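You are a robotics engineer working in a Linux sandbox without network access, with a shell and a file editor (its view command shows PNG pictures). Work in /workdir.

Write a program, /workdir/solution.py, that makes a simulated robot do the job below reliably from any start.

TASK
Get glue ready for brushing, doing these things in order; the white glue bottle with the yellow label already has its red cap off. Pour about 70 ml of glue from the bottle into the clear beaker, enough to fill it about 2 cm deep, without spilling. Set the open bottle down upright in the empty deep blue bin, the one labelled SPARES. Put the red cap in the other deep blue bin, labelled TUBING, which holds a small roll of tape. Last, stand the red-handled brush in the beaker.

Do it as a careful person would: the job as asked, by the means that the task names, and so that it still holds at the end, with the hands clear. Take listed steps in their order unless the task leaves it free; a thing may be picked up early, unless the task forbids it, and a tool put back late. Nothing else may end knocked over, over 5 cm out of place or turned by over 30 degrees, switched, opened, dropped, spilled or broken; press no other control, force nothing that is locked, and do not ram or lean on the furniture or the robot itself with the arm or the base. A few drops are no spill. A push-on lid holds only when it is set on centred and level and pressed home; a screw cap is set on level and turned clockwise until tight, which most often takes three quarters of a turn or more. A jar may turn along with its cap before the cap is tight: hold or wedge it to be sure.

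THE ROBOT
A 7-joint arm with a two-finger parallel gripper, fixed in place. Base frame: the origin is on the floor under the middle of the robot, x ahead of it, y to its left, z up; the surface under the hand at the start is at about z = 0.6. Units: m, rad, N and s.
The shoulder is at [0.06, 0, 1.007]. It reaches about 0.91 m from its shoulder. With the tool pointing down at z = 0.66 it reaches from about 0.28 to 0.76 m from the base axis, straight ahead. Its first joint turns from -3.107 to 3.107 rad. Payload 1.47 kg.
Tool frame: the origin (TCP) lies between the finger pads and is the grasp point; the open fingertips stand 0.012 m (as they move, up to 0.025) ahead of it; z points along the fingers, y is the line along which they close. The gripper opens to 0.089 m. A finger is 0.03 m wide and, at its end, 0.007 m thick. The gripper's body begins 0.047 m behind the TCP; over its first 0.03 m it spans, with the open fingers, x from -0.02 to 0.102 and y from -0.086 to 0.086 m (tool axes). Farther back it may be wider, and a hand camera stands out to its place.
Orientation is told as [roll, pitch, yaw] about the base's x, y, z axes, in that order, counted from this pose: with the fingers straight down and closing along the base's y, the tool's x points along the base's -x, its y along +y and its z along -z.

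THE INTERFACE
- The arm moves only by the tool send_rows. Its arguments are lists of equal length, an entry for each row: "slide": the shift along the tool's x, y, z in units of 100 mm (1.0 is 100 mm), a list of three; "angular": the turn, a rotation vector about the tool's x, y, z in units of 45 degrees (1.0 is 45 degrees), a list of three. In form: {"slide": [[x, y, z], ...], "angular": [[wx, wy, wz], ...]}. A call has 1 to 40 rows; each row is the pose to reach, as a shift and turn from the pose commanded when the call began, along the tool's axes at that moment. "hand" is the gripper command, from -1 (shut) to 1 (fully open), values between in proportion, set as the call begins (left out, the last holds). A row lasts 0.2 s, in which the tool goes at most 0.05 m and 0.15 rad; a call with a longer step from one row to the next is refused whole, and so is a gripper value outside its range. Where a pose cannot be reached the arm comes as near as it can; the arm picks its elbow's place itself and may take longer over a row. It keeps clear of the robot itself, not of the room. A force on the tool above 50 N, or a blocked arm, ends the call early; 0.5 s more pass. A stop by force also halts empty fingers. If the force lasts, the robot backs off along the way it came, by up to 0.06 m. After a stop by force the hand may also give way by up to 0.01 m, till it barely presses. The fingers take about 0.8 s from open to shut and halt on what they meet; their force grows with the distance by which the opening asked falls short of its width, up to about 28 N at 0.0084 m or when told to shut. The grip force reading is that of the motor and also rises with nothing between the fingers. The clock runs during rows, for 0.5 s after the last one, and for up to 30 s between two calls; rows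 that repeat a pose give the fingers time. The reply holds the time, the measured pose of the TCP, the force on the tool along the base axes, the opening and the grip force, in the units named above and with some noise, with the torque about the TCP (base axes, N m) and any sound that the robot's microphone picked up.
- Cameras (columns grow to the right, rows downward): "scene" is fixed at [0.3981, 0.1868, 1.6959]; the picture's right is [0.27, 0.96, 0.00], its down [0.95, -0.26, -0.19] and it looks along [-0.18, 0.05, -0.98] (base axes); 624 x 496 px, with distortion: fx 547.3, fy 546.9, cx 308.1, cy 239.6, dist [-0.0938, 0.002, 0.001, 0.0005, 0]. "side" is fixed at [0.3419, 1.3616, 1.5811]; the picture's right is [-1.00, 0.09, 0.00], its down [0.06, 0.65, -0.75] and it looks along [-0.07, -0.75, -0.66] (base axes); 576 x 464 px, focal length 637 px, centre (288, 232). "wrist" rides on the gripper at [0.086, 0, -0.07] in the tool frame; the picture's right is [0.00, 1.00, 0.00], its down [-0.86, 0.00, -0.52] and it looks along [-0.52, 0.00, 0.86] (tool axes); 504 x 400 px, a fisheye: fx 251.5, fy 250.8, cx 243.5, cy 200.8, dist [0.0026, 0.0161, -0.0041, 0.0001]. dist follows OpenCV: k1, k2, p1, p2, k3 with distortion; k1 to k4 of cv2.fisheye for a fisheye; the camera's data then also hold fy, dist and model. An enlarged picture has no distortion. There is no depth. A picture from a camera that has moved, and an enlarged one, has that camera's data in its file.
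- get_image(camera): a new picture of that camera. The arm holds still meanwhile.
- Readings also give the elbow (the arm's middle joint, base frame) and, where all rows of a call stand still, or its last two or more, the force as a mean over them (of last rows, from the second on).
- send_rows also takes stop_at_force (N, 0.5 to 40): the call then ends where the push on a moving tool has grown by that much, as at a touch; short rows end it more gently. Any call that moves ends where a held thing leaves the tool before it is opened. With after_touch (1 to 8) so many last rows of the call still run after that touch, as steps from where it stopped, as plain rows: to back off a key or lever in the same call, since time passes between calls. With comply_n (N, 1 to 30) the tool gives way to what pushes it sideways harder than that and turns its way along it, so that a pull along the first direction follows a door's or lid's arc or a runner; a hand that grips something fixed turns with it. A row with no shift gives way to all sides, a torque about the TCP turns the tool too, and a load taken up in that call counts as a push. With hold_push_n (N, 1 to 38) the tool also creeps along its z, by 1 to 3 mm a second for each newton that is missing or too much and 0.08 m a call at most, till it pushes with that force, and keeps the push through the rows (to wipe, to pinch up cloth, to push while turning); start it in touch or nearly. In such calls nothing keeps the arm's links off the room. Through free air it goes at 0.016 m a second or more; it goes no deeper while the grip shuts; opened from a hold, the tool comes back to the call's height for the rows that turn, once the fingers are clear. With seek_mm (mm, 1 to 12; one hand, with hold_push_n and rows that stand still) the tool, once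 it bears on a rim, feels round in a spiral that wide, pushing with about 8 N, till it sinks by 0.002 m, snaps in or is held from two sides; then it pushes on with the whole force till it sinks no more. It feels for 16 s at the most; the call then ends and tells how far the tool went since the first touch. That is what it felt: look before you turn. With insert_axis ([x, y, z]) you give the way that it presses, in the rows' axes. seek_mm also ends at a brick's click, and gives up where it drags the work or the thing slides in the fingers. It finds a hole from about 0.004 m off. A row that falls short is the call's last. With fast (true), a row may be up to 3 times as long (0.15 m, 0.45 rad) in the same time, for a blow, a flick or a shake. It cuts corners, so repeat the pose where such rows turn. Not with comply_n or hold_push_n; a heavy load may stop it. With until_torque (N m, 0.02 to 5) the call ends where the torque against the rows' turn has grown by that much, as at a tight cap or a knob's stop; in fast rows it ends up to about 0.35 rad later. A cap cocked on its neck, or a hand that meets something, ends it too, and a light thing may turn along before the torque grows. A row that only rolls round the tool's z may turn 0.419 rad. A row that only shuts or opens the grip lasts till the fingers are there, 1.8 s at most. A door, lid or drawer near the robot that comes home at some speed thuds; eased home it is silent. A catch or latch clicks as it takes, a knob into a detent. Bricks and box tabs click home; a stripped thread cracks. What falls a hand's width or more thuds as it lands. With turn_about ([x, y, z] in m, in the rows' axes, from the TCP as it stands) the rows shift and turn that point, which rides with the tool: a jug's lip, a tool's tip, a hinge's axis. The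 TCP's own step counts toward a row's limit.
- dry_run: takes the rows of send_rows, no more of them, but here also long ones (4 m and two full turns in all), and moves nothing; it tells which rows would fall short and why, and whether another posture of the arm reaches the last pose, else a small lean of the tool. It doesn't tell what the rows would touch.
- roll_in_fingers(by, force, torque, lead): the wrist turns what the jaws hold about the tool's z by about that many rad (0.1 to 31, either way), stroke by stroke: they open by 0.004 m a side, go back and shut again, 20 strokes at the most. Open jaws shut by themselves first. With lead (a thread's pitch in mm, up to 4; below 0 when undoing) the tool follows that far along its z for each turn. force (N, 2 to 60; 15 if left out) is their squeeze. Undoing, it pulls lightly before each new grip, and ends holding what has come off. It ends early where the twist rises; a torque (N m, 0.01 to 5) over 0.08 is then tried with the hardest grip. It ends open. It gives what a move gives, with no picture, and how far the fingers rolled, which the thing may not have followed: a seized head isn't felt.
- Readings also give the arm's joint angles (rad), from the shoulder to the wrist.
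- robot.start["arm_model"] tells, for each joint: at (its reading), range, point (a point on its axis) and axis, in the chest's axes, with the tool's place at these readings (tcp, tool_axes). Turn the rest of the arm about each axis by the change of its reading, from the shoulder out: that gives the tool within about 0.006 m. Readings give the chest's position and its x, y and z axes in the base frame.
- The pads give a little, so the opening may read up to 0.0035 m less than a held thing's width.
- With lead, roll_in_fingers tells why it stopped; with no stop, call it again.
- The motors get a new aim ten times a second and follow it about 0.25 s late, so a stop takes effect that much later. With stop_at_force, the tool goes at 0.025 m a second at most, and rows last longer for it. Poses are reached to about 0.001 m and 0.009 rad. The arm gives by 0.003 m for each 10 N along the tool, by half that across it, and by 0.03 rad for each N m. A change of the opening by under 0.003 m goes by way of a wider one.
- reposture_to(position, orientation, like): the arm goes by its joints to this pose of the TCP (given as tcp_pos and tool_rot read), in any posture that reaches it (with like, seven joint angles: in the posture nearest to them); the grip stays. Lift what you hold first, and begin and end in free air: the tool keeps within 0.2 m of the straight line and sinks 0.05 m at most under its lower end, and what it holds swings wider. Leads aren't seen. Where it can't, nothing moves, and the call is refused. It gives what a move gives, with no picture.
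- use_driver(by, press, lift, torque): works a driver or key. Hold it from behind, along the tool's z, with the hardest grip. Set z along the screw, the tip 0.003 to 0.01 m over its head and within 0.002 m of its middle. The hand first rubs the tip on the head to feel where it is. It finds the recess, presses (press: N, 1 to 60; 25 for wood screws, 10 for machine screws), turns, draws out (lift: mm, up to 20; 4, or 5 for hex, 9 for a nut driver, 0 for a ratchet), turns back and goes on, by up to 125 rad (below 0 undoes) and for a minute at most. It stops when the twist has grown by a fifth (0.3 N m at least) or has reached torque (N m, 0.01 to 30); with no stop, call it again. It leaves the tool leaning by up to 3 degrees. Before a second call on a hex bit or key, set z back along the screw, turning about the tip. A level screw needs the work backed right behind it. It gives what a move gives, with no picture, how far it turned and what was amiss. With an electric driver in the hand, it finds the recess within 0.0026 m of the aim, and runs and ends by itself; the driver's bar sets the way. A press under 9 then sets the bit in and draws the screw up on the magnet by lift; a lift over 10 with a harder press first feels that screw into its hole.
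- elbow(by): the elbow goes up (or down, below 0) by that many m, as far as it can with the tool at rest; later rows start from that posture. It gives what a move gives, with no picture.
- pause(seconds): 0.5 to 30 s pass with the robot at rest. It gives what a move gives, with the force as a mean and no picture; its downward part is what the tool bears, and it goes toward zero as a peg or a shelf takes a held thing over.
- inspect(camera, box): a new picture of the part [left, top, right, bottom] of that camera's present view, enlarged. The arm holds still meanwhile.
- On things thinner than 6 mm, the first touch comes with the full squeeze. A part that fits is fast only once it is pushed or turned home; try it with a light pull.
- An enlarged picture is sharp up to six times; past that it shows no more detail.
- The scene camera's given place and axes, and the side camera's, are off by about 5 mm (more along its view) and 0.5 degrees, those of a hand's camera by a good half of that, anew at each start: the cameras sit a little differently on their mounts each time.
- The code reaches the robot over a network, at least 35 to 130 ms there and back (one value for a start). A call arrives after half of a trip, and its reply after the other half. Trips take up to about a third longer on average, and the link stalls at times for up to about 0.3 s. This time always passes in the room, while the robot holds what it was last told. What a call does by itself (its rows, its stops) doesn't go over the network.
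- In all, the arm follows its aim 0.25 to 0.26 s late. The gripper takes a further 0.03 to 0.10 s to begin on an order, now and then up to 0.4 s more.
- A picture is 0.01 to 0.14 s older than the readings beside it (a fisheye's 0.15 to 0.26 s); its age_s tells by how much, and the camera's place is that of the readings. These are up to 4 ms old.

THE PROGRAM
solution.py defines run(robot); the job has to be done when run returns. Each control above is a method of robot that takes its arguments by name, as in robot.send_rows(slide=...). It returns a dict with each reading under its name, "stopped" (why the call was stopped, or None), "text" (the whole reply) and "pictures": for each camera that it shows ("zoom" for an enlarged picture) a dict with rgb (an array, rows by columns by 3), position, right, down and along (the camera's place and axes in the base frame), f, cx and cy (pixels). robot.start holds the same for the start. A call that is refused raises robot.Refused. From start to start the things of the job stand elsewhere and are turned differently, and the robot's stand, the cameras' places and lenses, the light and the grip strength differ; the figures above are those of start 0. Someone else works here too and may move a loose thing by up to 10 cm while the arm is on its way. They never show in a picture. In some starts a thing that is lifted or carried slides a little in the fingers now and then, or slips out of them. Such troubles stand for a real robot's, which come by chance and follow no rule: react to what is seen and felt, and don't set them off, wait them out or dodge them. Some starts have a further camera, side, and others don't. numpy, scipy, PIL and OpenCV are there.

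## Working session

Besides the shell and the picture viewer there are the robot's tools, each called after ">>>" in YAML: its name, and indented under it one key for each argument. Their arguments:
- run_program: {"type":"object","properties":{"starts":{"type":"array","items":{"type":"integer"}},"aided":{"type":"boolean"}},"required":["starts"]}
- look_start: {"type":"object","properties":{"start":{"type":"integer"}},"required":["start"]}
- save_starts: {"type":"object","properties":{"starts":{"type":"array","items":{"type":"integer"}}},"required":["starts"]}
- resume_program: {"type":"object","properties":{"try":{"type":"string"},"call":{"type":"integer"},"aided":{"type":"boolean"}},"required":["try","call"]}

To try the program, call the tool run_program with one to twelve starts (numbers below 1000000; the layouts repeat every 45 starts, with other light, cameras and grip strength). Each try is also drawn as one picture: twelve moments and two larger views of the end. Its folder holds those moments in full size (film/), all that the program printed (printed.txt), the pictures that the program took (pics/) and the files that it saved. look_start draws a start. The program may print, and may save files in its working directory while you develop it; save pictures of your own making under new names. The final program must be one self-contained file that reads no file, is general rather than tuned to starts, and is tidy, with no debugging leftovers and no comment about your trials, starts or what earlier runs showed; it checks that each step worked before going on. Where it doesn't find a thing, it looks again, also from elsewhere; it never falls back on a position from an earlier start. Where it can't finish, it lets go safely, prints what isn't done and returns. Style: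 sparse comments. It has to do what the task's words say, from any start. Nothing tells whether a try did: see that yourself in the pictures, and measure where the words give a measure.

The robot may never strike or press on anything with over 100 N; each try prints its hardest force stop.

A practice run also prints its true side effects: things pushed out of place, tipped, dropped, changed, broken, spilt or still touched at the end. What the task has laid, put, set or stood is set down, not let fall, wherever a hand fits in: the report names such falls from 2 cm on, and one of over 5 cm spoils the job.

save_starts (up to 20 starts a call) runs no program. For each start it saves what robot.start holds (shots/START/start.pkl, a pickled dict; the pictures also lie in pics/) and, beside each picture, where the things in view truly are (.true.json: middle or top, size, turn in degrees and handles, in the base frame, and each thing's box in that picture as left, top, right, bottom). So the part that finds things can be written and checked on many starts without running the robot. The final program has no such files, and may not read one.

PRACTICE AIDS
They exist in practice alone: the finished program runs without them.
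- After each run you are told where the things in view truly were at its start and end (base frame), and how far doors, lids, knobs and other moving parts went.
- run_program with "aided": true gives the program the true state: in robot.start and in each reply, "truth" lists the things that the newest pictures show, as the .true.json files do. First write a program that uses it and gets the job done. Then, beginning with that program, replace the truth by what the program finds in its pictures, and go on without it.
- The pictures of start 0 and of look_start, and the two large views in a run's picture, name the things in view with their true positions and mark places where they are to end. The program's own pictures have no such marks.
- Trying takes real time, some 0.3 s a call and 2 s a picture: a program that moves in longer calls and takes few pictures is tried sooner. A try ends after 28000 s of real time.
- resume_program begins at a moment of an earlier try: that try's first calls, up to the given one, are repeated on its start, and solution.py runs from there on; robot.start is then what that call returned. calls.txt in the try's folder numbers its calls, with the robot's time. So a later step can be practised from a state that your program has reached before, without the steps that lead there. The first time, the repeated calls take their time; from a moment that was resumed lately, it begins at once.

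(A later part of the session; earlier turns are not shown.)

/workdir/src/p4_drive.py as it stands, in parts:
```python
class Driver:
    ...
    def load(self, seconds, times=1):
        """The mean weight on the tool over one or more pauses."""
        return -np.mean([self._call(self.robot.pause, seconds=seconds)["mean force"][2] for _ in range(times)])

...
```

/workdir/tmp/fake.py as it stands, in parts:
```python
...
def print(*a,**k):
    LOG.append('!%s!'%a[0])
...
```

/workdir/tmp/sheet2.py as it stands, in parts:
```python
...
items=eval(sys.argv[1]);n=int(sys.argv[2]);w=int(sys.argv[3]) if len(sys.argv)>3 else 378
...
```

```bash
cd /workdir; cat src/p4*; cat src/p5*
```

```text
class Driver:
    """The robot's controls in terms of poses, with its latest readings."""

    def __init__(self, robot):
        self.robot, self.arm = robot, Arm(robot.start)
        self._note(robot.start)

    def _note(self, reply):
        axes = Rotation.from_euler("xyz", reply["tool_rot"]).as_matrix() @ FINGERS_DOWN
        self.pose, self.q, self.gap = frame(reply["tcp_pos"], axes), np.array(reply["joint angles"]), reply["finger_gap"]
        return reply

    def _call(self, control, **arguments):
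        try:
            return self._note(control(**arguments))
        except self.robot.Refused as refusal:
            return self._note(self.robot.pause(seconds=0.5)) | {"stopped": str(refusal)}

    def move(self, *poses, step=0.025, spin=0.08, **options):
        """Goes straight through the poses; returns why it ended early, or None."""
        rows = [self.pose]
        for pose in poses:
            last = rows[-1]
            shift, twist = pose[:3, 3] - last[:3, 3], rotation_vector(pose[:3, :3] @ last[:3, :3].T)
            count = int(max(np.linalg.norm(shift) / step, np.linalg.norm(twist) / spin)) + 1
            rows += [frame(last[:3, 3] + share * shift, turn(twist, share) @ last[:3, :3])
                     for share in np.arange(1, count + 1) / count]
        rows = np.array(rows[1:] + rows[-1:])
        for part in np.array_split(rows, len(rows) // 40 + 1):
            relative = np.linalg.inv(self.pose) @ part
            reply = self._call(self.robot.send_rows, slide=(relative[:, :3, 3] / 0.1).tolist(),
                               angular=(rotation_vector(relative[:, :3, :3]) / (np.pi / 4)).tolist(), **options)
            if reply["stopped"] or "out of reach" in reply["text"]:
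                return reply["stopped"] or "out of reach"
        return None

    def reposture(self, postures):
        """Goes straight in joint space through the postures; returns why it ended early, or None."""
        legs = [np.linspace(a, b, int(np.abs(b - a).max() / 0.6) + 2)[1:] for a, b in zip([self.q, *postures], postures)]
        for q in np.vstack(legs):
            pose = self.arm.forward(q)[0][0]
            angles = Rotation.from_matrix(pose[:3, :3] @ FINGERS_DOWN).as_euler("xyz")
            reply = self._call(self.robot.reposture_to, position=pose[:3, 3].tolist(), orientation=angles.tolist(),
                               like=q.tolist())
            if reply["stopped"] or np.abs(self.q - q).max() > 0.15:
                return reply["stopped"] or "another posture was taken"
        return None

    def grip(self, gap):
        still = [[0.0, 0.0, 0.0]] * 3
        self._call(self.robot.send_rows, slide=still, angular=still, hand=float(np.clip(2 * gap / OPEN_GAP - 1, -1, 1)))

    def load(self, seconds, times=1):
        """The mean weight on the tool over one or more pauses."""
        return -np.mean([self._call(self.robot.pause, seconds=seconds)["mean force"][2] for _ in range(times)])

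    def picture(self, camera):
        return self.robot.get_image(camera=camera)["pictures"][camera]

# How a thing is told: the score that convinces anywhere, the score that confirms its known place,
# its telling points and the share of them that a picture must show, and what it might be taken for.
Sign = namedtuple("Sign", "finder convincing confirming points share lookalikes")
SIGNS = {"tubing": Sign(find_bin, 0.95, 0.8, BIN_TOPS, 0.3, ["spares"]),
         "spares": Sign(find_bin, 0.95, 0.8, BIN_TOPS, 0.3, ["tubing"]),
         "brush": Sign(find_brush, 0.9, 0.87, grid(np.linspace(-0.08, 0.08, 9), [-0.01, 0.01], [0.008]), 0.42, []),
         "cap": Sign(find_cap, 0.9, 0.5, circle(0.01, CAP_H / 2, 8), 0.9, ["brush"]),
         "bottle": Sign(find_bottle, 0.6, 0.33, np.vstack([circle(NECK_R, BOTTLE_H, 8), circle(BOTTLE_R, 0.1, 8)]), 0.7, []),
         "beaker": Sign(find_beaker, 0.55, 0.36, circle(BEAKER_R, BEAKER_H, 32), 0.11, BINS)}


def ball(centre, radius):
    return centre + radius * np.vstack([circle(1, 0, 8), circle(0.7, 0.7, 8), circle(0.7, -0.7, 8), UP, -UP])


def disc(centre, radius, step):
    steps = step * np.arange(-(radius // step), radius // step + 1)
    offsets = grid(steps, steps, [0.0])
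    return offsets[np.linalg.norm(offsets, axis=1) <= radius] + [centre[0], centre[1], 0]


def apart(place, other):
    return np.linalg.norm(place[:2] - other[:2])


def is_clear(view, places, points):
    """Whether a thing at each of the places would show whole, large enough and from well above."""
    points = at(places, points)
    sight = view.position - points.mean(1)
    distance = np.linalg.norm(sight, axis=1)
    return (view.share(points) > 0.85) & (sight[:, 2] > 0.42 * distance) & (distance < 0.0026 * view.focal[0])


def uncertainty(view, place, points):
    points = at(place[None], points)[0]
    sight = view.position - points.mean(0)
    return (0.002 + 0.012 * (sight @ sight) / max(sight[2], 0.01)) / max(view.share(points), 0.05)


class Scene:
    """What the cameras have shown: the table, the places of the things and how the hand holds one of them."""

    def __init__(self, driver, pictures):
        self.driver = driver
        self.casts = {camera: colour_cast(pictures[camera]) for camera in CAMERAS}
        self.table, self.tray_score = None, 0.0
        self.places, self.errors, self.sightings = {}, {}, Counter()
        self.shifts, self.missing, self.brush_stands = {}, set(), False
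        self.held = self.grasp = self.first_grasp = self.first_slide = self.slide = None

    def is_sure(self, name):
        return self.sightings[name] >= 2 and self.errors[name] < 0.013

    def covered(self, name, spots):
        """Which of the spots lie within the outline of a bin or of the brush."""
        if name not in self.places:
            return np.zeros(len(spots), bool)
        half = (BIN_L / 2, BIN_W / 2) if name in BINS else (BRUSH_TIP + 0.01, 0.02)
        return (np.abs(carry(np.linalg.inv(standing(self.places[name])), spots[:, :3] * [1, 1, 0])[:, :2]) < half).all(1)

    def lies_in(self, name, bin_name):
        return name in self.places and self.covered(bin_name, self.places[name][None])[0]

    def floor(self, name):
        return BIN_FLOOR_Z if any(self.lies_in(name, bin_name) for bin_name in BINS if bin_name != name) else TABLE_Z

    def doubt(self, name):
        self.sightings[name] = 0

    def forget(self, name):
        self.doubt(name)
        return self.places.pop(name)

    def take(self, name):
        """The fingers have closed on the thing, which lines it up between them."""
        tool, floor = self.driver.pose, self.floor(name)
        place, yaw = self.forget(name), np.arctan2(tool[1, 0], tool[0, 0])
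        lay = place[2] if name == "brush" else yaw
        yaw += np.pi * (np.cos(yaw - lay) < 0)
        middle = tool[:3, 3] + (place[:2] - tool[:2, 3]) @ heading(lay)[:2] * heading(yaw)
        self.held, self.first_slide, self.slide = name, None, None
        self.grasp = self.first_grasp = np.linalg.inv(standing((*middle[:2], yaw), floor)) @ tool

    def let_go(self, set_down):
        pose, name = self.driver.pose @ np.linalg.inv(self.grasp), self.held
        self.held = None
        if set_down and pose[2, 2] > 0.9:
            self.places[name] = np.array([pose[0, 3], pose[1, 3], np.arctan2(pose[1, 0], pose[0, 0])])
            self.errors[name], self.sightings[name] = 0.012, 1

    def locate_table(self):
        shoulder = self.driver.arm.shoulder
        views = [self._view(camera, self.driver.picture(camera)) for camera in CAMERAS]
        for view in views:
            bins = [place for place, score in find_bins(view, partial(disc, shoulder, 0.9))[:2] if score > 0.6]
            table, score = find_table(views, shoulder, bins) if bins else (None, 0.0)
            if score > 0.5:
                self.table = table
                return

    def look(self, camera, names=SIGNS):
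        """Takes a picture; notes in `shifts` how far it shows things off their places and in `missing` those gone."""
        picture = self.driver.picture(camera)
        self.shifts, self.missing = {}, set()
        if camera == "wrist" and (self.held == "bottle" or self.held == "brush" and by_the_handle(self.first_grasp)):
            self._follow(self._view(camera, picture, hide_held=False))
        view = self._view(camera, picture)
        for name in names:
            # Only the hand camera tells a bin's front from its back.
            if name != self.held and (name not in BINS or camera == "wrist"):
                self._sight(view, name)
        if self.held != "brush" and "brush" not in self.places and "beaker" in self.places.keys() - self.missing:
            self.brush_stands |= shows_handle(view, self.places["beaker"])
        if camera == "scene":
            tray, score = find_tray(view, self._table_spots)
            if score > self.tray_score:
                self.places["tray"], self.tray_score = tray, score

    def _view(self, camera, picture, hide_held=True):
        """The picture with the robot blanked."""
        view, driver = View(picture, self.casts[camera]), self.driver
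        *parts, housing = [part.reshape(-1, 3) for part in hand_parts(round(max(driver.gap, 0.0), 3))]
        if self.held and hide_held:
            parts.append(carry(np.linalg.inv(self.grasp), SHAPES[self.held][:, :3]))
        if camera != "wrist":
            parts += [housing, np.vstack([ball(UP * z, 0.04) for z in (-0.15, -0.25)])]
            centres, radii = driver.arm.links(driver.q)
            view.hide(map(ball, centres[0], radii))
        view.hide(carry(driver.pose, part) for part in parts)
        return view

    def _follow(self, view):
        self.slide = find_slide(view, self.driver.pose, self.held, self.first_grasp, self.slide)
        if self.first_slide is None:
            self.first_slide = self.slide
        pose, shape = slid(self.first_grasp, self.slide - self.first_slide)[0], SHAPES[self.held][:, :3]
        self.shifts[self.held] = np.linalg.norm(carry(self.grasp @ pose, shape) - shape, axis=1).max()
        self.grasp = np.linalg.inv(pose)

    def _table_spots(self, step):
        return carry(standing(self.table, 0.0), grid(*[np.arange(0, size, step) for size in TABLE_SIZE], [0.0]))

    def _sight(self, view, name):
        sign, known = SIGNS[name], self.places.get(name)
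        in_view = known is not None and view.share(at(known[None], sign.points))[0] > sign.share
        place, score = self._seek_near(view, name) if in_view else (None, 0.0)
        if score < sign.convincing:
            other, rival = self._seek_wide(view, name)
            if rival > max(sign.convincing, score + 0.1) and is_clear(view, other[None], sign.points)[0]:
                place, score = other, rival
        if score > sign.confirming and place is not None:
            self._note(view, name, place[:3])
        if score <= sign.confirming and in_view:
            self.missing.add(name)

    def _seek_near(self, view, name):
        sign, known = SIGNS[name], self.places[name]
        radius = min(self.errors[name] + uncertainty(view, known, sign.points), 0.02)
        if name in BINS and not is_clear(view, known[None], sign.points)[0]:
            return None, bin_score(view, known + disc((0, 0), 0.01, 0.002), 0.25).max()
        close = name in ("beaker", "bottle") and np.linalg.norm(at(known[None], sign.points)[0].mean(0) - view.position) < 0.13
        lifts = self.floor(name) - TABLE_Z + (np.arange(-0.004, 0.005, 0.002) if close else np.zeros(1))

        def area(step):
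            spots = disc(known, min(radius, 0.012), 0.002) if close else disc(known, radius, min(step, radius / 2))
            return np.column_stack([np.repeat(spots, len(lifts), 0), np.tile(lifts, len(spots))])

        return sign.finder(view, area)

    def _seek_wide(self, view, name):
        sign = SIGNS[name]
        core = sign.points[::4] * ([0.3, 0.3, 1] if name in ("brush", *BINS) else 1)

        def area(step):
            spots = disc(self.places[name], 0.13, step) if self.is_sure(name) else self._table_spots(step)
            for other in sign.lookalikes:
                spots = spots[~self.covered(other, spots)]
            return spots[is_clear(view, spots, core)]

        if name not in BINS or self.is_sure(name):
            return sign.finder(view, area)
        return find_named_bin(view, area, name) if name == "tubing" or "tubing" in self.places else (None, 0.0)

    def _note(self, view, name, place):
        """Keeps the more exact of the old place and the new one, unless the thing has plainly moved."""
        points, known = SIGNS[name].points, self.places.get(name)
        error, shift = uncertainty(view, place, points), np.inf if known is None else apart(place, known)
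        turned_round = name in BINS and known is not None and np.cos(place[2] - known[2]) < 0
        if turned_round and self.is_sure(name) and shift < 0.04:
            return
        if known is None or turned_round or shift > 1.3 * (error + self.errors[name]):
            self.sightings[name], self.errors[name] = 0, np.inf
        self.sightings[name] += bool(is_clear(view, place[None], points)[0])
        if error < 1.2 * self.errors[name]:
            self.places[name], self.errors[name], self.shifts[name] = place, error, shift
            tape, score = find_tape(view, place) if name == "tubing" else (None, 0.0)
            if score > 0.7:
                self.places["tape"] = tape
```

```bash
cd /workdir; cat src/p6*; cat exp/spy.py; cat tmp/rt.py
```

```text
class Job:
    def __init__(self, robot):
        self.driver = Driver(robot)
        self.scene = Scene(self.driver, robot.start["pictures"])
        self.places = self.scene.places
        self.false_alarms = Counter()
        self.full_weight, self.poured = None, 0.0

    def planner(self, without=None):
        places = {name: place for name, place in self.places.items() if name != without}
        return Planner(self.driver.arm, self.scene.table, places)

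    def body(self, opening=None):
        opening = opening or round(max(self.driver.gap, 0.0), 2)
        return body_with(self.scene.held, self.scene.grasp, opening) if self.scene.held else hand_spheres(opening)

    def check(self, stop=None):
        held = self.scene.held
        if held and self.driver.gap < 0.007:
            self.scene.let_go(set_down=False)
            raise Setback(f"the {held} slipped out of the fingers")
        if stop:
            raise Setback(f"the arm stopped: {stop}")

    def move(self, *poses, **options):
        self.check(self.driver.move(*poses, **options))

    def rise(self):
        above = hovering(self.driver.pose, self.body())
        if above[2, 3] > self.driver.pose[2, 3] + 0.015:
            self.move(above)

    def travel(self, paths, body, target=None, penalty=0.0):
        """Goes to the start of the best path that the arm can get to, and returns its index."""
        planner = self.planner(target if target in SHAPES or self.scene.held == "brush" else None)
        upright = self.scene.grasp[2, :3] if self.scene.held == "bottle" else None
        ways = planner.rate(paths, body, penalty)
        for _ in range(4):
            index, postures = planner.route(self.driver.q, ways, body, upright)
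            if index is None:
                break
            hitch = self.driver.reposture(postures)
            self.check()
            if not hitch:
                return index
            ways = [way for way in ways if np.abs(way[2] - postures[-1]).max() > 0.5]
        raise NoWay(f"there is no safe way to the {target or 'viewpoint'}")

    def survey(self):
        start = self.driver.pose
        self.scene.locate_table()
        for shift in (0, 0, 0.1), (0.1, 0, 0.1), (0, 0.1, 0.1), (-0.1, 0, 0.1), (0, -0.1, 0.1):
            if self.scene.table is None:
                self.driver.move(frame(shift) @ start, stop_at_force=8)
                self.scene.locate_table()
        if self.scene.table is None:
            raise Failure("cannot find the table with the bins")
        self.search(*SIGNS)

    def search(self, *names):
        """Looks from one viewpoint after another until there is no doubt about the things named."""
        scene = self.scene
        for viewpoint in [None, *VIEWPOINTS]:
            if all(scene.is_sure(name) or name == scene.held or name == "brush" and scene.brush_stands for name in names):
                return
            self.rise()
            with suppress(NoWay):
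                if viewpoint:
                    self.travel(viewpoints(scene.table, *viewpoint), self.body())
                scene.look("wrist")
                scene.look("scene")

    def find(self, *names):
        self.search(*names)
        for name in names:
            if name not in self.places and name != self.scene.held and not self.scene.brush_stands:
                raise Failure(f"cannot find the {name}")

    def unchanged(self, target, names=SIGNS):
        """Whether a new look shows the target, the held thing and their neighbours where they are taken to be."""
        scene = self.scene
        scene.look("wrist", names)
        if target in scene.missing and self.false_alarms[target] < 2:
            place = scene.forget(target)
            self.find(target)
            self.false_alarms[target] += target in self.places and apart(place, self.places[target]) < 0.02
            return False
        return all(shift < (0.008 if name in (target, scene.held) else 0.02) for name, shift in scene.shifts.items())

    def confirm(self, target, names=SIGNS):
        if not self.unchanged(target, names):
            raise Setback(f"something has moved at the {target}")

    def reach(self, target, paths, opening, penalty=0.0):
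        """Gets over the target on the best of paths(body), anew while looks show changes; returns the path's index."""
        for _ in range(5):
            body = self.body(opening)
            index = self.travel(paths(body), body, target, penalty)
            if self.unchanged(target):
                return index
            if target in SIGNS and target not in self.places:
                break
        raise Setback(f"things do not stay in place at the {target}")

    def descend_to(self, goal, height, **options):
        """Lines up over the goal, then goes down to so far above it."""
        above = self.driver.pose[2, 3] - goal[2, 3]
        return self.driver.move(raised(goal, above)) or self.driver.move(raised(goal, min(height, above)), **options)

    def pick(self, name, grasps, opening, penalties):
        def goals():
            place, floor = self.places[name], self.scene.floor(name)
            poses = standing(place, floor)[None] if name == "brush" else all_round(place, floor)
            return (poses[:, None] @ grasps).reshape(-1, 4, 4)

        self.driver.grip(opening)
        index = self.reach(name, lambda body: descents(goals(), body), opening, np.resize(penalties, len(goals())))
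        for height in 0.06, 0.0:
            self.check(self.descend_to(goals()[index], height, step=0.004, stop_at_force=6))
            self.confirm(name)
        self.driver.grip(0.0)
        if not GRIP_RANGES[name][0] < self.driver.gap < GRIP_RANGES[name][1]:
            self.driver.grip(opening)
            self.scene.forget(name)
            raise Setback(f"the fingers missed the {name}")
        self.scene.take(name)
        self.scene.look("wrist", [])
        self.rise()
        self.scene.look("wrist")

    def put(self, target, spots, opening, penalty=0.0):
        """Sets the held thing down at the best of spots() and lets go."""
        name = self.scene.held
        index = self.reach(target, lambda body: descents(spots() @ self.scene.grasp, body), opening, penalty)
        if target == "beaker":
            self.check(self.descend_to(spots()[index] @ self.scene.grasp, BEAKER_H + 0.015, stop_at_force=4))
            self.confirm(target)
        goal = spots()[index] @ self.scene.grasp
        touch = (self.descend_to(goal, 0.012, step=0.005, stop_at_force=4)
                 or self.driver.move(raised(goal, -0.015), step=0.001, stop_at_force=3))
        self.check()
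        if not touch or self.driver.pose[2, 3] > goal[2, 3] + 0.018:
            self.scene.doubt(target)
            raise Setback(f"the {name} did not come down where it should")
        self.confirm(target, {target} & {"beaker"})
        self.driver.grip(opening)
        self.scene.let_go(set_down=True)
        self.rise()
        self.scene.look("wrist")

    def lay_down(self, penalty=0.0):
        self.put("table", partial(handy_spots, self.scene.table), 0.08 if self.scene.held == "bottle" else 0.06, penalty)

    def best_cost(self, paths, body, target=None, penalty=0.0):
        ways = self.planner(target).rate(paths, body, penalty)
        return ways[0][0] if ways else np.inf

    def put_cost(self, name, grasp, spots, opening, target):
        body = body_with(name, grasp, opening)
        return self.best_cost(descents(spots @ grasp, body), body, target)

    def bottle_spots(self):
        return bin_spots(self.places["spares"], 0.06, 0.03)

    def take_bottle(self):
        """Picks the bottle up, or grips it anew if it has slid far in the fingers."""
        scene = self.scene
        if scene.held == "bottle":
            if (np.abs(scene.slide - scene.first_slide) < [0.012, 0.012, 0.012, 0.26]).all():
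                return
            self.lay_down()
        self.find("bottle")
        grasps, penalties = np.array([bottle_grasp(lean) for lean in np.radians([18, 25, 32])]), []
        for grasp in grasps:
            body = body_with("bottle", grasp, BOTTLE_RELEASE)
            pours = pour_paths(self.places["beaker"], grasp, body)
            penalties.append(min(self.best_cost(pours, body, "bottle", pour_penalties(grasp)), 10)
                             + min(self.put_cost("bottle", grasp, self.bottle_spots(), BOTTLE_RELEASE, "bottle"), 10))
        self.pick("bottle", grasps, 0.08, penalties)

    def weigh_poured(self, seconds, times=1):
        weight = self.driver.load(seconds, times)
        self.check()
        return (self.full_weight - weight) / NEWTON_PER_ML

    def pour(self):
        """Pours in rounds, each a little steeper, and weighs the bottle between them."""
        def tip_to(*tilts):
            self.move(*[pouring(self.places["beaker"], POUR_STANCES[index], np.radians(tilt))[0] @ scene.grasp
                        for tilt in tilts], step=0.015, spin=0.04)

        scene = self.scene
        self.find("beaker", "spares")
        self.take_bottle()
        if self.full_weight is None:
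            weight = self.driver.load(30, 2)
            self.check()
            self.full_weight = weight
        index = self.reach("beaker", lambda body: pour_paths(self.places["beaker"], scene.grasp, body), 2 * BOTTLE_R,
                           pour_penalties(scene.grasp))
        steepest, pitch = FIRST_TILT, scene.first_slide[3]
        while not self.has_poured():
            for tilts in (40, 52, 60), (67, 74):
                tip_to(*tilts)
                self.confirm("beaker", ["beaker"])
            # A turn of the bottle in the fingers is only seen to within a few degrees.
            steepest, pitch = steepest - min(np.degrees(abs(scene.slide[3] - pitch)), 3), scene.slide[3]
            try:
                for tilt in steepest - np.array([7, 3.5, 0, 0, 0]):
                    tip_to(tilt)
                    if self.weigh_poured(3) > POUR_ML + 20:
                        break
            finally:
                if scene.held:
                    tip_to(80, 70, 60, 50, 40)
            self.poured = self.weigh_poured(30, 2)
            if steepest >= LAST_TILT and not self.has_poured():
                raise Failure(f"the bottle gave only {self.poured:.0f} ml")
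            steepest = min(steepest + (POUR_ML - self.poured) / ML_PER_DEGREE, LAST_TILT)
        print(f"Poured {self.poured:.0f} ml by weight.")

    def has_poured(self):
        return self.poured > POUR_ML - 5

    def stow_bottle(self):
        self.find("beaker", "spares")
        self.take_bottle()
        self.put("spares", self.bottle_spots, BOTTLE_RELEASE)

    def stow_cap(self):
        def spots():
            return bin_spots(self.places["tubing"], 0.075, 0.036)

        self.find("tubing", "cap")
        if self.scene.held != "cap":
            leans = np.radians([0, 15, 30])
            grasps = np.array([low_grasp(0.0, tool_axes(0.0, lean, True), 2 * CAP_R) for lean in leans])
            penalties = [self.put_cost("cap", grasp, spots(), CAP_RELEASE, "cap") for grasp in grasps]
            self.pick("cap", grasps, 0.05, penalties + 0.3 * leans)
        self.put("tubing", spots, CAP_RELEASE)

    def is_in(self, name, bin_name):
        self.find(name, bin_name)
        return self.scene.lies_in(name, bin_name)

    def stand_brush(self):
        """Dips the brush, or first lays it where it can be gripped for that."""
        def dips():
            return dipped(self.places["beaker"])

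        def dip_cost(grasp):
            return self.put_cost("brush", grasp, dips(), BRUSH_RELEASE, "beaker")

        scene = self.scene
        self.find("beaker", "brush")
        if scene.brush_stands:
            return
        direct, awkward, awkwardness = brush_grasps()
        costs = np.array([dip_cost(grasp) for grasp in direct]) + 0.3 * np.abs(direct[:, 0, 2] - 0.4)
        if not np.isfinite(costs).any():
            raise NoWay("the brush cannot be brought into the beaker")
        if scene.held != "brush":
            self.pick("brush", np.concatenate([direct, awkward]), 0.06, np.append(costs, costs.min() + 1 + awkwardness))
        if by_the_handle(scene.grasp) and np.isfinite(dip_cost(scene.grasp)):
            self.put("beaker", dips, BRUSH_RELEASE)
            self.driver.move(raised(self.driver.pose, 0.08))
            return
        spots, hand = handy_spots(scene.table), hand_spheres(0.06)
        later = np.full(len(spots), 5.0)
        paths = descents((spots[:, None] @ direct).reshape(-1, 4, 4), hand)
        for cost, index, _ in self.planner().rate(paths, hand, np.tile(costs, len(spots)))[::-1]:
            later[index // len(direct)] = cost
        self.lay_down(later)

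    def brush_stands(self):
        self.find("brush")
        return self.scene.brush_stands

    def attempt(self, act, worked):
        """Acts until it has worked."""
        reason = "the attempts had no effect"
        for _ in range(ATTEMPTS):
            try:
                self.rise()
                act()
                if worked():
                    return
            except Setback as setback:
                reason = setback
                print(f"Trying again: {reason}.")
        if not worked():
            raise Failure(reason)

    def do(self):
        steps = [("pouring the glue", self.pour, self.has_poured),
                 ("setting the bottle in the SPARES bin", self.stow_bottle, partial(self.is_in, "bottle", "spares")),
                 ("putting the cap in the TUBING bin", self.stow_cap, partial(self.is_in, "cap", "tubing")),
                 ("standing the brush in the beaker", self.stand_brush, self.brush_stands)]
        try:
            self.survey()
            while steps:
                self.attempt(*steps[0][1:])
                del steps[0]
            print("All four steps are done.")
        except Failure as failure:
            print(f"Stopped: {failure}. Not done: {', '.join(step[0] for step in steps)}.")
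            with suppress(Failure):
                if self.scene.held:
                    self.attempt(self.lay_down, lambda: not self.scene.held)
                self.rise()


def run(robot):
    Job(robot).do()


import pickle, time
LOG = []
NAMES = dict(bottle='glue bottle', beaker='lab beaker', cap='glue bottle cap', brush='glue brush')
_look, _locate = Scene.look, Scene.locate_table


def look(s, camera, names=SIGNS):
    _look(s, camera, names)
    k = next(l for l in LOG[::-1] if l['kind'] == 'look'); n = sum(l['kind'] == 'look' for l in LOG) - 1
    k.update(held=s.held, grasp=s.grasp, places=dict(s.places), shifts=dict(s.shifts), missing=set(s.missing), slide=s.slide, names=list(names),
             pose=s.driver.pose, q=s.driver.q, gap=s.driver.gap, errors=dict(s.errors), sightings=dict(s.sightings), stands=s.brush_stands)


def locate(s):
    _locate(s)
    LOG.append(dict(kind='start', start={k: v for k, v in s.driver.robot.start.items() if k != 'pictures'}, table=s.table))
    for k in LOG:
        if k['kind'] == 'look':
            k.update(held=None, grasp=None, places={}, shifts={}, missing=set(), slide=None, names=[], pose=s.driver.pose, q=s.driver.q, gap=s.driver.gap)


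Scene.look, Scene.locate_table = look, locate


class Spy:
    def __init__(s, robot): s.r = robot; s.start = robot.start; s.Refused = robot.Refused
    def __getattr__(s, name):
        def call(**k):
            try: o = getattr(s.r, name)(**k)
            except s.Refused as e:
                print('REFUSED', name, str(e)[:80]); raise
            if (o.get('stopped') and 'as was asked' not in o['stopped']) or 'out of reach' in o['text'] or 'sound' in o:
                print('  ', name, o.get('time'), o.get('stopped'), o.get('force'), o.get('sound'))
            LOG.append(dict(kind='call', real=time.time(), name=name, args=k, reply={a: b for a, b in o.items() if a not in ('pictures', 'truth')}))
            if name == 'get_image':
                p = dict(o['pictures'][k['camera']]); p['rgb'] = cv2.imencode('.png', p['rgb'])[1]
                LOG.append(dict(kind='look', camera=k['camera'], picture=p, truth=o.get('truth')))
            return o
        return call


def run(robot):
    try: Job(Spy(robot)).do()
    finally: pickle.dump(LOG, open('log.pkl', 'wb'))
import pickle,sys,numpy as np
L=[l for l in pickle.load(open(f'/workdir/runs/{sys.argv[1]}/log.pkl','rb')) if l['kind']=='call'];o=[];t=0
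for a,b in zip(L,L[1:]):
    d=b['real']-a['real']
    if d>15: o.append('%s@%.0f:%.0f'%(b['name'][:5],b['reply']['time'],d))
print(*o,'total %.0f'%(L[-1]['real']-L[0]['real']))
```

```bash
cd /workdir; cat > tmp/rt.py <<'E'
import pickle,sys,numpy as np,collections
L=[l for l in pickle.load(open(f'/workdir/runs/{sys.argv[1]}/log.pkl','rb')) if l['kind']=='call'];o=[];t=0;T=collections.Counter();N=collections.Counter()
for a,b in zip(L,L[1:]):
    d=b['real']-a['real'];t=b['reply'].get('time',t);T[b['name']]+=d;N[b['name']]+=1
    if d>25: o.append('%s@%.0f:%.0f'%(b['name'][:5],t,d))
print(*o,'total %.0f'%(L[-1]['real']-L[0]['real']),'sim',t);print({k:(N[k],round(v)) for k,v in T.items()})
E
for r in 21 26 13 3; do python tmp/rt.py 010_start$r; done; cat tmp/tl3.py tmp/sheet2.py; cat runs/010_start3/printed.txt
```

```text
send_@34:40 send_@83:192 send_@90:39 send_@96:40 pause@131:87 pause@162:85 send_@173:46 send_@176:39 send_@178:27 pause@182:65 pause@186:63 send_@188:35 pause@191:77 pause@196:61 pause@200:61 send_@206:69 pause@237:156 pause@268:75 send_@271:58 pause@298:36 send_@304:36 pause@335:138 pause@366:106 total 2649 sim 609.1
{'get_image': (66, 217), 'reposture_to': (61, 303), 'send_rows': (83, 1052), 'pause': (16, 1077)}
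send_@43:27 pause@92:77 pause@123:75 repos@126:27 repos@128:25 send_@136:42 send_@139:32 send_@141:35 pause@145:73 pause@149:64 send_@150:25 pause@154:69 pause@159:62 send_@160:25 pause@163:89 send_@169:72 pause@200:165 pause@230:97 send_@233:26 pause@246:29 pause@251:69 pause@256:51 pause@260:26 send_@266:47 pause@297:103 pause@327:39 total 2989 sim 894.3
{'get_image': (137, 358), 'reposture_to': (147, 536), 'send_rows': (123, 985), 'pause': (16, 1109)}
send_@43:31 pause@98:78 pause@129:95 repos@133:39 send_@146:47 send_@149:26 send_@151:27 pause@154:65 pause@159:64 pause@164:60 pause@169:96 pause@173:73 send_@179:61 pause@210:234 pause@240:253 pause@261:54 pause@307:41 pause@338:39 pause@359:37 pause@368:26 send_@374:35 pause@405:40 pause@436:37 total 2513 sim 617.3
{'get_image': (49, 146), 'reposture_to': (48, 261), 'send_rows': (76, 708), 'pause': (24, 1397)}
pause@128:95 pause@158:108 repos@164:33 send_@169:47 send_@172:39 send_@174:29 pause@178:65 send_@179:26 pause@183:70 pause@188:71 send_@189:33 pause@192:90 pause@197:62 send_@203:76 pause@233:106 pause@264:113 pause@276:30 pause@281:35 pause@286:43 pause@290:37 pause@295:38 send_@301:84 pause@331:111 pause@362:140 send_@399:30 pause@430:145 pause@461:96 total 2872 sim 655.2
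{'get_image': (64, 203), 'reposture_to': (63, 262), 'send_rows': (76, 863), 'pause': (24, 1543)}
exec(open('tmp/h.py').read())
run=sys.argv[1];a,b=float(sys.argv[2]),float(sys.argv[3]);names=sys.argv[4].split(',');L=pickle.load(open(f'runs/{run}/log.pkl','rb'));n=0;i=-1;t=0;rep=0
for l in L:
    if l['kind']=='call':
        n+=1;r=l['reply'];t=r.get('time',t);A=l['args']
        if a<=t<=b and len(sys.argv)>5 and l['name']=='send_rows' and (r.get('stopped') or 'hand' in A): print('   c%d t%.0f'%(n,t),'hand' if 'hand' in A else 'STOP',(np.array(r['tcp_pos'])*1000).round().astype(int),'gap',r['finger_gap'],'F',r['force'],r.get('sound',''))
    if l['kind']!='look': continue
    i+=1
    if not a<=t<=b or 'pose' not in l: continue
    T={m:x for m,k in NAMES.items() for x in l['truth'] or [] if x['name']==k};o=[]
    for m in names:
        s=m[:3]
        if m==l['held']:
            P=l['pose']@np.linalg.inv(l['grasp']);c=carry(P,np.array([[0,0,dict(bottle=.066,cap=.008,brush=.006)[m]]]))[0];s+='H tilt%.0f'%np.degrees(np.arccos(min(1,P[2,2])))
            if l['slide'] is not None: s+=' sl(%.0f,%.0f,%.0f,%.0f)'%(*(l['slide'][:3]*1000),np.degrees(l['slide'][3]))
            if m in T: s+='/%d e%s'%(T[m]['tilt'],((c-T[m]['centre'])*1000).round().astype(int))
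        else:
            if m in l['places']: s+=str((l['places'][m][:2]*1000).round().astype(int))
            if m in T: s+=' T%s'%(np.array(T[m]['centre'][:2])*1000).round().astype(int) if m not in l['places'] or apart(l['places'][m],np.array(T[m]['centre']))>.006 else ' e%.0f'%(1000*apart(l['places'][m],np.array(T[m]['centre'])))
        if l['shifts'].get(m,0)>.005: s+=' >%.0f'%min(999,1000*l['shifts'][m])
        if m in l['missing']: s+=' MISSING'
        o.append(s)
    print('%d%s c%d t%.0f z%.0f'%(i,l['camera'][0],n,t,1000*l['pose'][2,3]),' | '.join(o),'STANDS' if l.get('stands') else '')
import sys,pickle,cv2,numpy as np
items=eval(sys.argv[1]);n=int(sys.argv[2]);w=int(sys.argv[3]) if len(sys.argv)>3 else 378
ims=[];cache={}
for run,i in items:
    if run not in cache: cache[run]=[l for l in pickle.load(open(f'/workdir/runs/{run}/log.pkl','rb')) if l['kind']=='look']
    im=cv2.imdecode(cache[run][i]['picture']['rgb'],1);im=cv2.resize(im,(w,w*400//504),interpolation=cv2.INTER_AREA);cv2.putText(im,f'{run[9:]}:{i}',(5,18),0,.6,(255,255,0),2);ims.append(im)
while len(ims)%n: ims.append(0*ims[0])
cv2.imwrite('/workdir/tmp/m.png',np.vstack([np.hstack(ims[k:k+n]) for k in range(0,len(ims),n)])[...,::-1])
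Poured 67 ml by weight.
REFUSED reposture_to it found no way there; nothing moved
Trying again: something has moved at the brush.
Trying again: something has moved at the beaker.
All four steps are done.
```

```bash
cd /workdir; python tmp/tl3.py 010_start3 500 999 brush,beaker 1; echo; python tmp/tl3.py 010_start26 400 999 brush,beaker 1 | cut -c1-170; cat runs/010_start26/printed.txt
```

```text
34w c140 t502 z687 bru[624 437] e4 | bea[565 640] e2 
35w c143 t507 z626 bru[624 437] e4 | bea[565 640] e2 
   c144 t509 hand [335 233 626] gap 0.0285 F [-0.3, 0.4, -0.8] 
36w c145 t509 z626 bru[624 437] e4 | bea[565 640] e2 
37w c147 t512 z801 bru[624 437] e4 | bea[565 640] e2 
38w c155 t523 z801 bru[624 437] e4 | bea[565 640] e2 
   c158 t536 STOP [132 450 630] gap 0.0285 F [-0.2, -0.7, -0.6] 
39w c159 t536 z630 bru[624 437] e4 | bea[565 640] e2 
   c160 t538 hand [132 450 630] gap 0.0352 F [-0.7, -1.1, 0.1] 
40w c162 t540 z798 bru[624 437] e4 | bea[565 640] e2 
   c163 t543 hand [132 449 798] gap 0.0595 F [-0.6, -0.1, 0.5] 
41w c166 t548 z800 bru[627 438] e3 | bea[565 640] e2 MISSING 
42w c169 t556 z691 bru[625 443] e3 >5 | bea[565 640] e2 MISSING 
43w c172 t562 z631 bru[625 443] T[670 478] MISSING | bea[565 640] e2 
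44w c174 t564 z800 bru[670 478] e1 >999 | bea[565 640] e2 MISSING 
45s c175 t564 z800 bru[670 478] e1 | bea[565 640] e2 
46w c178 t569 z920 bru[670 478] e1 | bea[565 640] e2 MISSING 
47s c179 t569 z920 bru[670 478] e1 | bea[565 640] e2 
   c180 t574 hand [177 547 920] gap 0.0595 F [-0.6, 0.0, -0.8] 
48w c182 t577 z800 bru[670 476] e2 | bea[565 640] e2 
49w c185 t585 z692 bru[672 479] e2 | bea[565 640] e2 MISSING 
50w c188 t591 z630 bru[672 479] e2 | bea[565 640] e2 
   c189 t593 hand [621 447 630] gap 0.0232 F [0.4, 0.6, -0.1] 
51w c190 t593 z630 bruH tilt0 sl(-5,-6,0,0)/1 e[2 1 0] | bea[565 640] e2 
52w c192 t595 z805 bruH tilt1 sl(-3,-6,0,-1)/1 e[0 0 1] | bea[565 640] e2 
53w c198 t604 z907 bruH tilt106 sl(-3,-6,0,1)/108 e[0 0 1] >6 | bea[565 640] e2 
54w c201 t609 z845 bruH tilt104 sl(-3,-6,0,1)/105 e[-1  0  1] | bea[565 640] e2 
   c204 t618 STOP [566 591 740] gap 0.0232 F [0.4, -0.5, 0.7] 
55w c205 t618 z740 bruH tilt100 sl(-3,-6,0,-4)/102 e[ 0 -1  3] >12 | bea[565 640] e2 
56w c208 t623 z907 bruH tilt101 sl(-6,-6,0,-6)/102 e[ 0 -1  2] >9 | bea[565 640] e2 
57w c210 t626 z909 bruH tilt104 sl(-6,-6,0,-6)/105 e[ 0 -1  1] | bea[565 640] e2 
58w c213 t631 z846 bruH tilt104 sl(-6,-6,0,-6)/105 e[ 0 -1  2] | bea[565 640] e2 
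   c216 t642 STOP [566 591 739] gap 0.0232 F [0.1, 0.1, 0.2] 
59w c217 t642 z739 bruH tilt104 sl(-6,-6,0,-6)/106 e[ 0 -1  2] | bea[565 640] e2 
   c218 t644 hand [565 590 739] gap 0.0504 F [0.7, 0.2, 0.3] 
60w c220 t646 z827 bru T[566 623] | bea[565 640] e2 
61w c222 t649 z909 bru T[566 623] | bea[565 640] e2 
62s c223 t649 z909 bru T[566 623] | bea[565 640] e2 
63w c227 t655 z929 bru T[566 623] | bea[565 640] e2 
64s c228 t655 z929 bru T[566 623] | bea[565 640] e2 STANDS

   c116 t401 STOP [125 388 634] gap 0.0288 F [1.2, 0.1, 0.4] 
30w c117 t401 z634 bru[589 540] e3 | bea[633 429] e5 
   c118 t402 hand [125 388 634] gap 0.0361 F [0.1, 0.0, 0.1] 
31w c120 t404 z802 bru[589 540] e3 | bea[633 429] e5 MISSING 
   c121 t408 hand [122 387 802] gap 0.06 F [0.1, 0.2, 1.0] 
32w c126 t414 z800 bru[590 537] e1 | bea[633 429] e5 
33w c129 t422 z691 bru[590 535] e2 | bea[633 429] e5 
34w c132 t427 z630 bru[590 538] e1 | bea[633 429] e5 
   c133 t429 hand [623 567 630] gap 0.0224 F [-0.9, 0.1, 0.4] 
35w c134 t429 z630 bruH tilt0 sl(-1,1,0,0)/0 e[2 0 0] | bea[633 429] e5 
36w c136 t431 z804 bruH tilt4 sl(-4,1,0,4)/0 e[ 2  1 -5] >10 | bea[633 429] e5 
37w c142 t442 z806 bruH tilt13 sl(-11,1,0,17)/4 e[ -2   3 -18] >33 | bea[633 429] e5 
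38w c144 t447 z808 bruH tilt0 sl(-11,1,0,17)/17 e[  2  -1 -19] | bea[633 429] e5 
   c147 t460 STOP [444 433 634] gap 0.0224 F [-0.8, 0.0, 0.9] 
39w c148 t460 z634 bruH tilt3 sl(-15,1,0,20)/6 e[  1  -1 -12] >9 | bea[633 429] e5 
40w c155 t471 z918 bruH tilt76 sl(-15,1,0,20)/67 e[ 2 11 -5] | bea[633 429] e5 
41w c158 t475 z858 bruH tilt76 sl(-15,1,0,20)/68 e[ 2 10 -5] | bea[633 429] e5 
42w c163 t490 z918 bruH tilt76 sl(-15,1,0,20)/60 e[ 4 17 -8] | bea[633 429] T[638 469] 
43s c164 t490 z918 bruH tilt76 sl(-15,1,0,20)/60 e[ 3 17 -8] | bea[633 429] T[638 469] 
44w c170 t498 z929 bruH tilt16 sl(-15,1,0,20)/32 e[  8   5 -17] | bea[633 429] T[638 469] MISSING 
45s c171 t498 z929 bruH tilt16 sl(-15,1,0,20)/32 e[  8   5 -17] | bea[635 472] e4 >44 
46w c178 t509 z921 bruH tilt25 sl(-15,1,0,20)/41 e[-11  -1 -16] | bea[635 472] e4 
47s c179 t509 z921 bruH tilt25 sl(-15,1,0,20)/41 e[-11  -1 -16] | bea[635 472] e4 
48w c183 t515 z929 bruH tilt16 sl(-15,1,0,21)/33 e[  0   9 -18] | bea[640 475] T[638 469] >6 
49s c184 t515 z929 bruH tilt16 sl(-15,1,0,21)/33 e[  0   9 -17] | bea[640 475] T[638 469] 
50w c189 t525 z918 bruH tilt75 sl(-14,1,0,20)/59 e[17 -1 -8] | bea[640 475] T[638 469] 
51w c192 t529 z856 bruH tilt71 sl(-13,1,0,14)/61 e[12  0 -7] >13 | bea[640 475] T[638 469] 
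52w c195 t533 z916 bruH tilt76 sl(-13,1,0,14)/66 e[13  0 -6] | bea[640 475] T[638 469] 
53w c198 t538 z855 bruH tilt75 sl(-12,1,0,14)/66 e[12  0 -6] | bea[640 475] T[638 469] 
   c200 t544 STOP [634 475 772] gap 0.0219 F [-0.3, -0.3, -0.2] 
54w c202 t546 z916 bruH tilt76 sl(-14,1,0,13)/43 e[ 30   0 -21] | bea[640 475] T[652 469] 
55s c203 t546 z916 bruH tilt76 sl(-14,1,0,13)/43 e[ 30   0 -21] | bea[640 475] T[652 469] 
56w c207 t551 z929 bruH tilt23 sl(-14,1,0,13)/56 e[-15  20 -27] | bea[640 475] T[652 469] 
57s c208 t551 z929 bruH tilt23 sl(-14,1,0,13)/56 e[-15  20 -27] | bea[640 475] T[652 469] 
58w c210 t554 z921 bruH tilt34 sl(-15,1,0,11)/65 e[-22  20 -21] | bea[640 475] T[652 469] 
59s c211 t554 z921 bruH tilt34 sl(-15,1,0,11)/65 e[-22  20 -21] | bea[640 475] T[652 469] 
60w c218 t565 z917 bruH tilt76 sl(-15,1,0,11)/45 e[ 23  20 -20] | bea[640 475] T[652 469] 
61w c221 t569 z855 bruH tilt76 sl(-15,1,0,11)/45 e[ 23  18 -20] | bea[640 475] T[652 469] 
62w c226 t584 z917 bruH tilt76 sl(-15,1,0,11)/45 e[ 23  19 -20] | bea[640 475] T[669 478] 
63s c227 t584 z917 bruH tilt76 sl(-15,1,0,11)/45 e[ 23  19 -19] | bea[640 475] T[669 478] 
64w c233 t592 z920 bruH tilt34 sl(-15,1,0,11)/65 e[-17  23 -22] | bea[640 475] T[669 478] 
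65s c234 t592 z920 bruH tilt34 sl(-15,1,0,11)/65 e[-17  24 -22] | bea[640 475] T[669 478] 
66w c236 t595 z920 bruH tilt34 sl(-15,1,0,11)/65 e[-21  20 -21] | bea[640 475] T[669 478] 
67s c237 t595 z920 bruH tilt34 sl(-15,1,0,11)/65 e[-21  20 -21] | bea[640 475] T[669 478] 
68w c246 t609 z918 bruH tilt76 sl(-15,1,0,11)/45 e[  5  29 -20] | bea[640 475] T[669 478] 
69w c249 t613 z856 bruH tilt76 sl(-15,1,0,11)/45 e[  5  29 -20] | bea[640 475] T[669 478] 
70w c254 t628 z918 bruH tilt76 sl(-15,1,0,11)/45 e[  6  29 -20] | bea[640 475] T[675 493] 
71s c255 t628 z918 bruH tilt76 sl(-15,1,0,11)/45 e[  6  29 -20] | bea[640 475] T[675 493] 
72w c260 t635 z929 bruH tilt26 sl(-15,1,0,11)/56 e[ 21  14 -25] | bea[640 475] T[675 493] MISSING 
73s c261 t635 z929 bruH tilt26 sl(-15,1,0,11)/56 e[ 21  14 -25] | bea[672 495] e4 >38 
74w c268 t646 z920 bruH tilt21 sl(-19,1,0,23)/65 e[-33  -2 -32] >30 | bea[672 495] e4 
75s c269 t646 z920 bruH tilt21 sl(-19,1,0,23)/65 e[-33  -2 -33] | bea[672 495] e4 
76w c273 t651 z929 bruH tilt13 sl(-19,1,0,23)/56 e[ -1  27 -36] | bea[677 499] T[675 493] >6 
77s c274 t651 z929 bruH tilt13 sl(-19,1,0,23)/56 e[ -1  27 -36] | bea[677 499] T[675 493] 
78w c279 t659 z923 bruH tilt78 sl(-20,1,0,25)/33 e[ 38  -1 -28] | bea[677 499] T[675 493] 
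79w c282 t664 z862 bruH tilt75 sl(-20,1,0,24)/31 e[ 35   0 -30] | bea[677 499] T[675 493] 
   c285 t675 STOP [672 500 744] gap 0.0219 F [-0.1, -0.5, 0.3] 
80w c286 t675 z744 bruH tilt77 sl(-20,1,0,25)/32 e[ 37   0 -30] | bea[677 499] T[675 493] 
   c287 t677 hand [672 499 744] gap 0.0498 F [0.1, -0.1, 0.1] 
81w c289 t679 z847 bru T[573 463] | bea[677 499] T[675 493] 
82w c291 t681 z928 bru T[573 463] | bea[677 499] T[675 493] 
83s c292 t681 z928 bru T[573 463] | bea[677 499] T[675 493] 
84w c296 t688 z929 bru T[573 463] | bea[677 499] T[675 493] 
85s c297 t688 z929 bru[571 463] e2 >999 | bea[677 499] T[675 493] 
86w c299 t694 z920 bru[571 463] e2 | bea[677 499] T[675 493] 
87s c300 t694 z920 bru[571 464] e2 | bea[677 499] T[675 493] 
88w c303 t699 z920 bru[576 464] e3 | bea[678 497] e5 
89s c304 t699 z920 bru[576 464] e3 | bea[678 497] e5 
   c305 t703 hand [492 370 921] gap 0.0598 F [-0.3, 0.0, 0.3] 
90w c308 t707 z795 bru[570 461] e3 >7 | bea[673 494] e2 >6 
91w c311 t714 z686 bru[570 462] e3 | bea[673 494] e2 
92w c314 t720 z627 bru[567 462] T[573 463] | bea[673 494] e2 
   c315 t722 hand [547 476 627] gap 0.0382 F [0.0, 0.0, 0.6] 
93w c316 t722 z627 bruH tilt0/1 e[-5  2  0] | bea[673 494] e2 
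94w c318 t724 z800 bruH tilt0/1 e[-5  3 -1] | bea[675 494] e1 
95w c320 t729 z801 bruH tilt0/1 e[-4  4  0] | bea[675 494] e1 
   c323 t741 STOP [471 485 627] gap 0.0382 F [0.4, 0.1, 0.6] 
96w c324 t741 z627 bruH tilt0/1 e[-5  5  0] | bea[675 494] e1 
   c325 t743 hand [471 485 627] gap 0.0602 F [0.0, -0.1, 0.6] 
97w c327 t746 z796 bru[491 462] e2 >6 | bea[675 494] e1 
   c328 t748 hand [471 485 796] gap 0.0602 F [-0.5, -1.3, -1.2] 
98w c330 t750 z800 bru[491 462] e2 MISSING | bea[675 494] e1 
99w c331 t750 z800 bru T[493 463] | bea[675 494] e1 
100s c332 t750 z800 bru T[493 463] | bea[675 494] e1 
101w c335 t755 z921 bru T[493 463] | bea[675 494] e1 
102s c336 t755 z921 bru[490 464] e3 >999 | bea[675 494] e1 
103w c338 t759 z921 bru[490 464] e3 MISSING | bea[675 494] e1 
104s c339 t759 z921 bru[491 464] e3 | bea[675 494] e1 
105w c341 t762 z921 bru[495 464] e3 | bea[675 494] e1 
106s c342 t762 z921 bru[495 464] e3 | bea[675 494] e1 
107w c345 t767 z800 bru[495 464] e3 MISSING | bea[675 494] e1 
108w c346 t767 z800 bru T[493 463] | bea[675 494] e1 
109s c347 t767 z800 bru T[493 463] | bea[675 494] e1 
110w c350 t772 z921 bru T[493 463] | bea[675 494] e1 
111s c351 t772 z921 bru[491 464] e3 >999 | bea[675 494] e1 
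112w c353 t776 z920 bru[491 464] e3 MISSING | bea[675 494] e1 
113s c354 t776 z920 bru[491 464] e3 | bea[675 494] e1 
114w c356 t780 z921 bru[493 466] e3 | bea[675 494] e1 
115s c357 t780 z921 bru[493 466] e3 | bea[675 494] e1 
116w c360 t784 z800 bru[493 466] e3 MISSING | bea[675 494] e1 
117w c363 t792 z691 bru[483 468] T[493 463] >9 | bea[675 494] e1 
   c365 t796 hand [537 422 800] gap 0.06 F [-0.2, 0.9, 0.9] 
118w c367 t797 z800 bru[483 468] T[493 463] MISSING | bea[675 494] e1 
119w c370 t805 z691 bru[484 469] T[493 463] | bea[675 494] e1 
120w c373 t810 z631 bru[484 469] T[493 463] | bea[675 494] e1 
   c374 t812 hand [527 424 630] gap 0.0227 F [-0.7, -0.5, -0.4] 
121w c375 t812 z630 bruH tilt0 sl(-6,-6,0,0)/0 e[-9  4  0] | bea[675 494] e1 
122w c377 t815 z806 bruH tilt0 sl(-6,-6,0,0)/0 e[-8  4  0] | bea[675 494] e1 
123w c383 t823 z922 bruH tilt74 sl(1,-6,0,-2)/76 e[ 2 -1 -5] >6 | bea[675 494] e1 
124w c386 t828 z856 bruH tilt76 sl(1,-6,0,-2)/78 e[ 3 -2 -4] | bea[675 494] e1 
   c389 t840 STOP [674 493 742] gap 0.0227 F [0.7, -0.7, 0.2] 
125w c390 t840 z742 bruH tilt75 sl(1,-6,0,-3)/78 e[ 2 -2 -5] | bea[675 494] e1 MISSING 
126w c392 t844 z917 bruH tilt75 sl(1,-6,0,-3)/78 e[ 3 -2 -4] | bea T[675 493] 
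127s c393 t844 z917 bruH tilt75 sl(1,-6,0,-3)/78 e[ 3 -2 -4] | bea T[675 493] 
128w c396 t848 z929 bruH tilt30 sl(1,-6,0,-3)/32 e[ 1  4 -2] | bea T[675 493] 
129s c397 t848 z929 bruH tilt30 sl(1,-6,0,-3)/32 e[ 1  3 -2] | bea[672 495] e3 >999 
130w c404 t860 z920 bruH tilt18 sl(-2,-6,0,-6)/24 e[-9 -3  0] >10 | bea[672 495] e3 
131s c405 t860 z920 bruH tilt18 sl(-2,-6,0,-6)/24 e[-9 -3  0] | bea[672 495] e3 
132w c409 t865 z928 bruH tilt30 sl(-1,-6,0,-2)/32 e[-3  6 -3] >9 | bea[677 498] e5 >5 
133s c410 t865 z928 bruH tilt30 sl(-1,-6,0,-2)/32 e[-3  5 -3] | bea[677 498] e5 
134w c413 t872 z919 bruH tilt76 sl(-1,-6,0,-2)/78 e[ 0 -3 -6] | bea[677 498] e5 
135w c416 t878 z858 bruH tilt76 sl(-1,-6,0,-2)/78 e[-1 -3 -5] | bea[677 498] e5 
   c419 t888 STOP [676 498 742] gap 0.0227 F [-1.1, 0.3, 0.5] 
136w c420 t888 z742 bruH tilt76 sl(-1,-6,0,-2)/78 e[ 0 -3 -5] | bea[677 498] e5 
   c421 t891 hand [676 498 742] gap 0.0499 F [-0.3, 0.1, 0.1] 
137w c423 t892 z800 bru T[692 503] | bea[670 492] e5 >9 STANDS
Poured 72 ml by weight.
Trying again: something has moved at the table.
Trying again: the brush did not come down where it should.
Trying again: something has moved at the beaker.
Trying again: the brush did not come down where it should.
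Trying again: the brush did not come down where it should.
Trying again: the brush did not come down where it should.
Trying again: something has moved at the brush.
Trying again: something has moved at the beaker.
All four steps are done.
```

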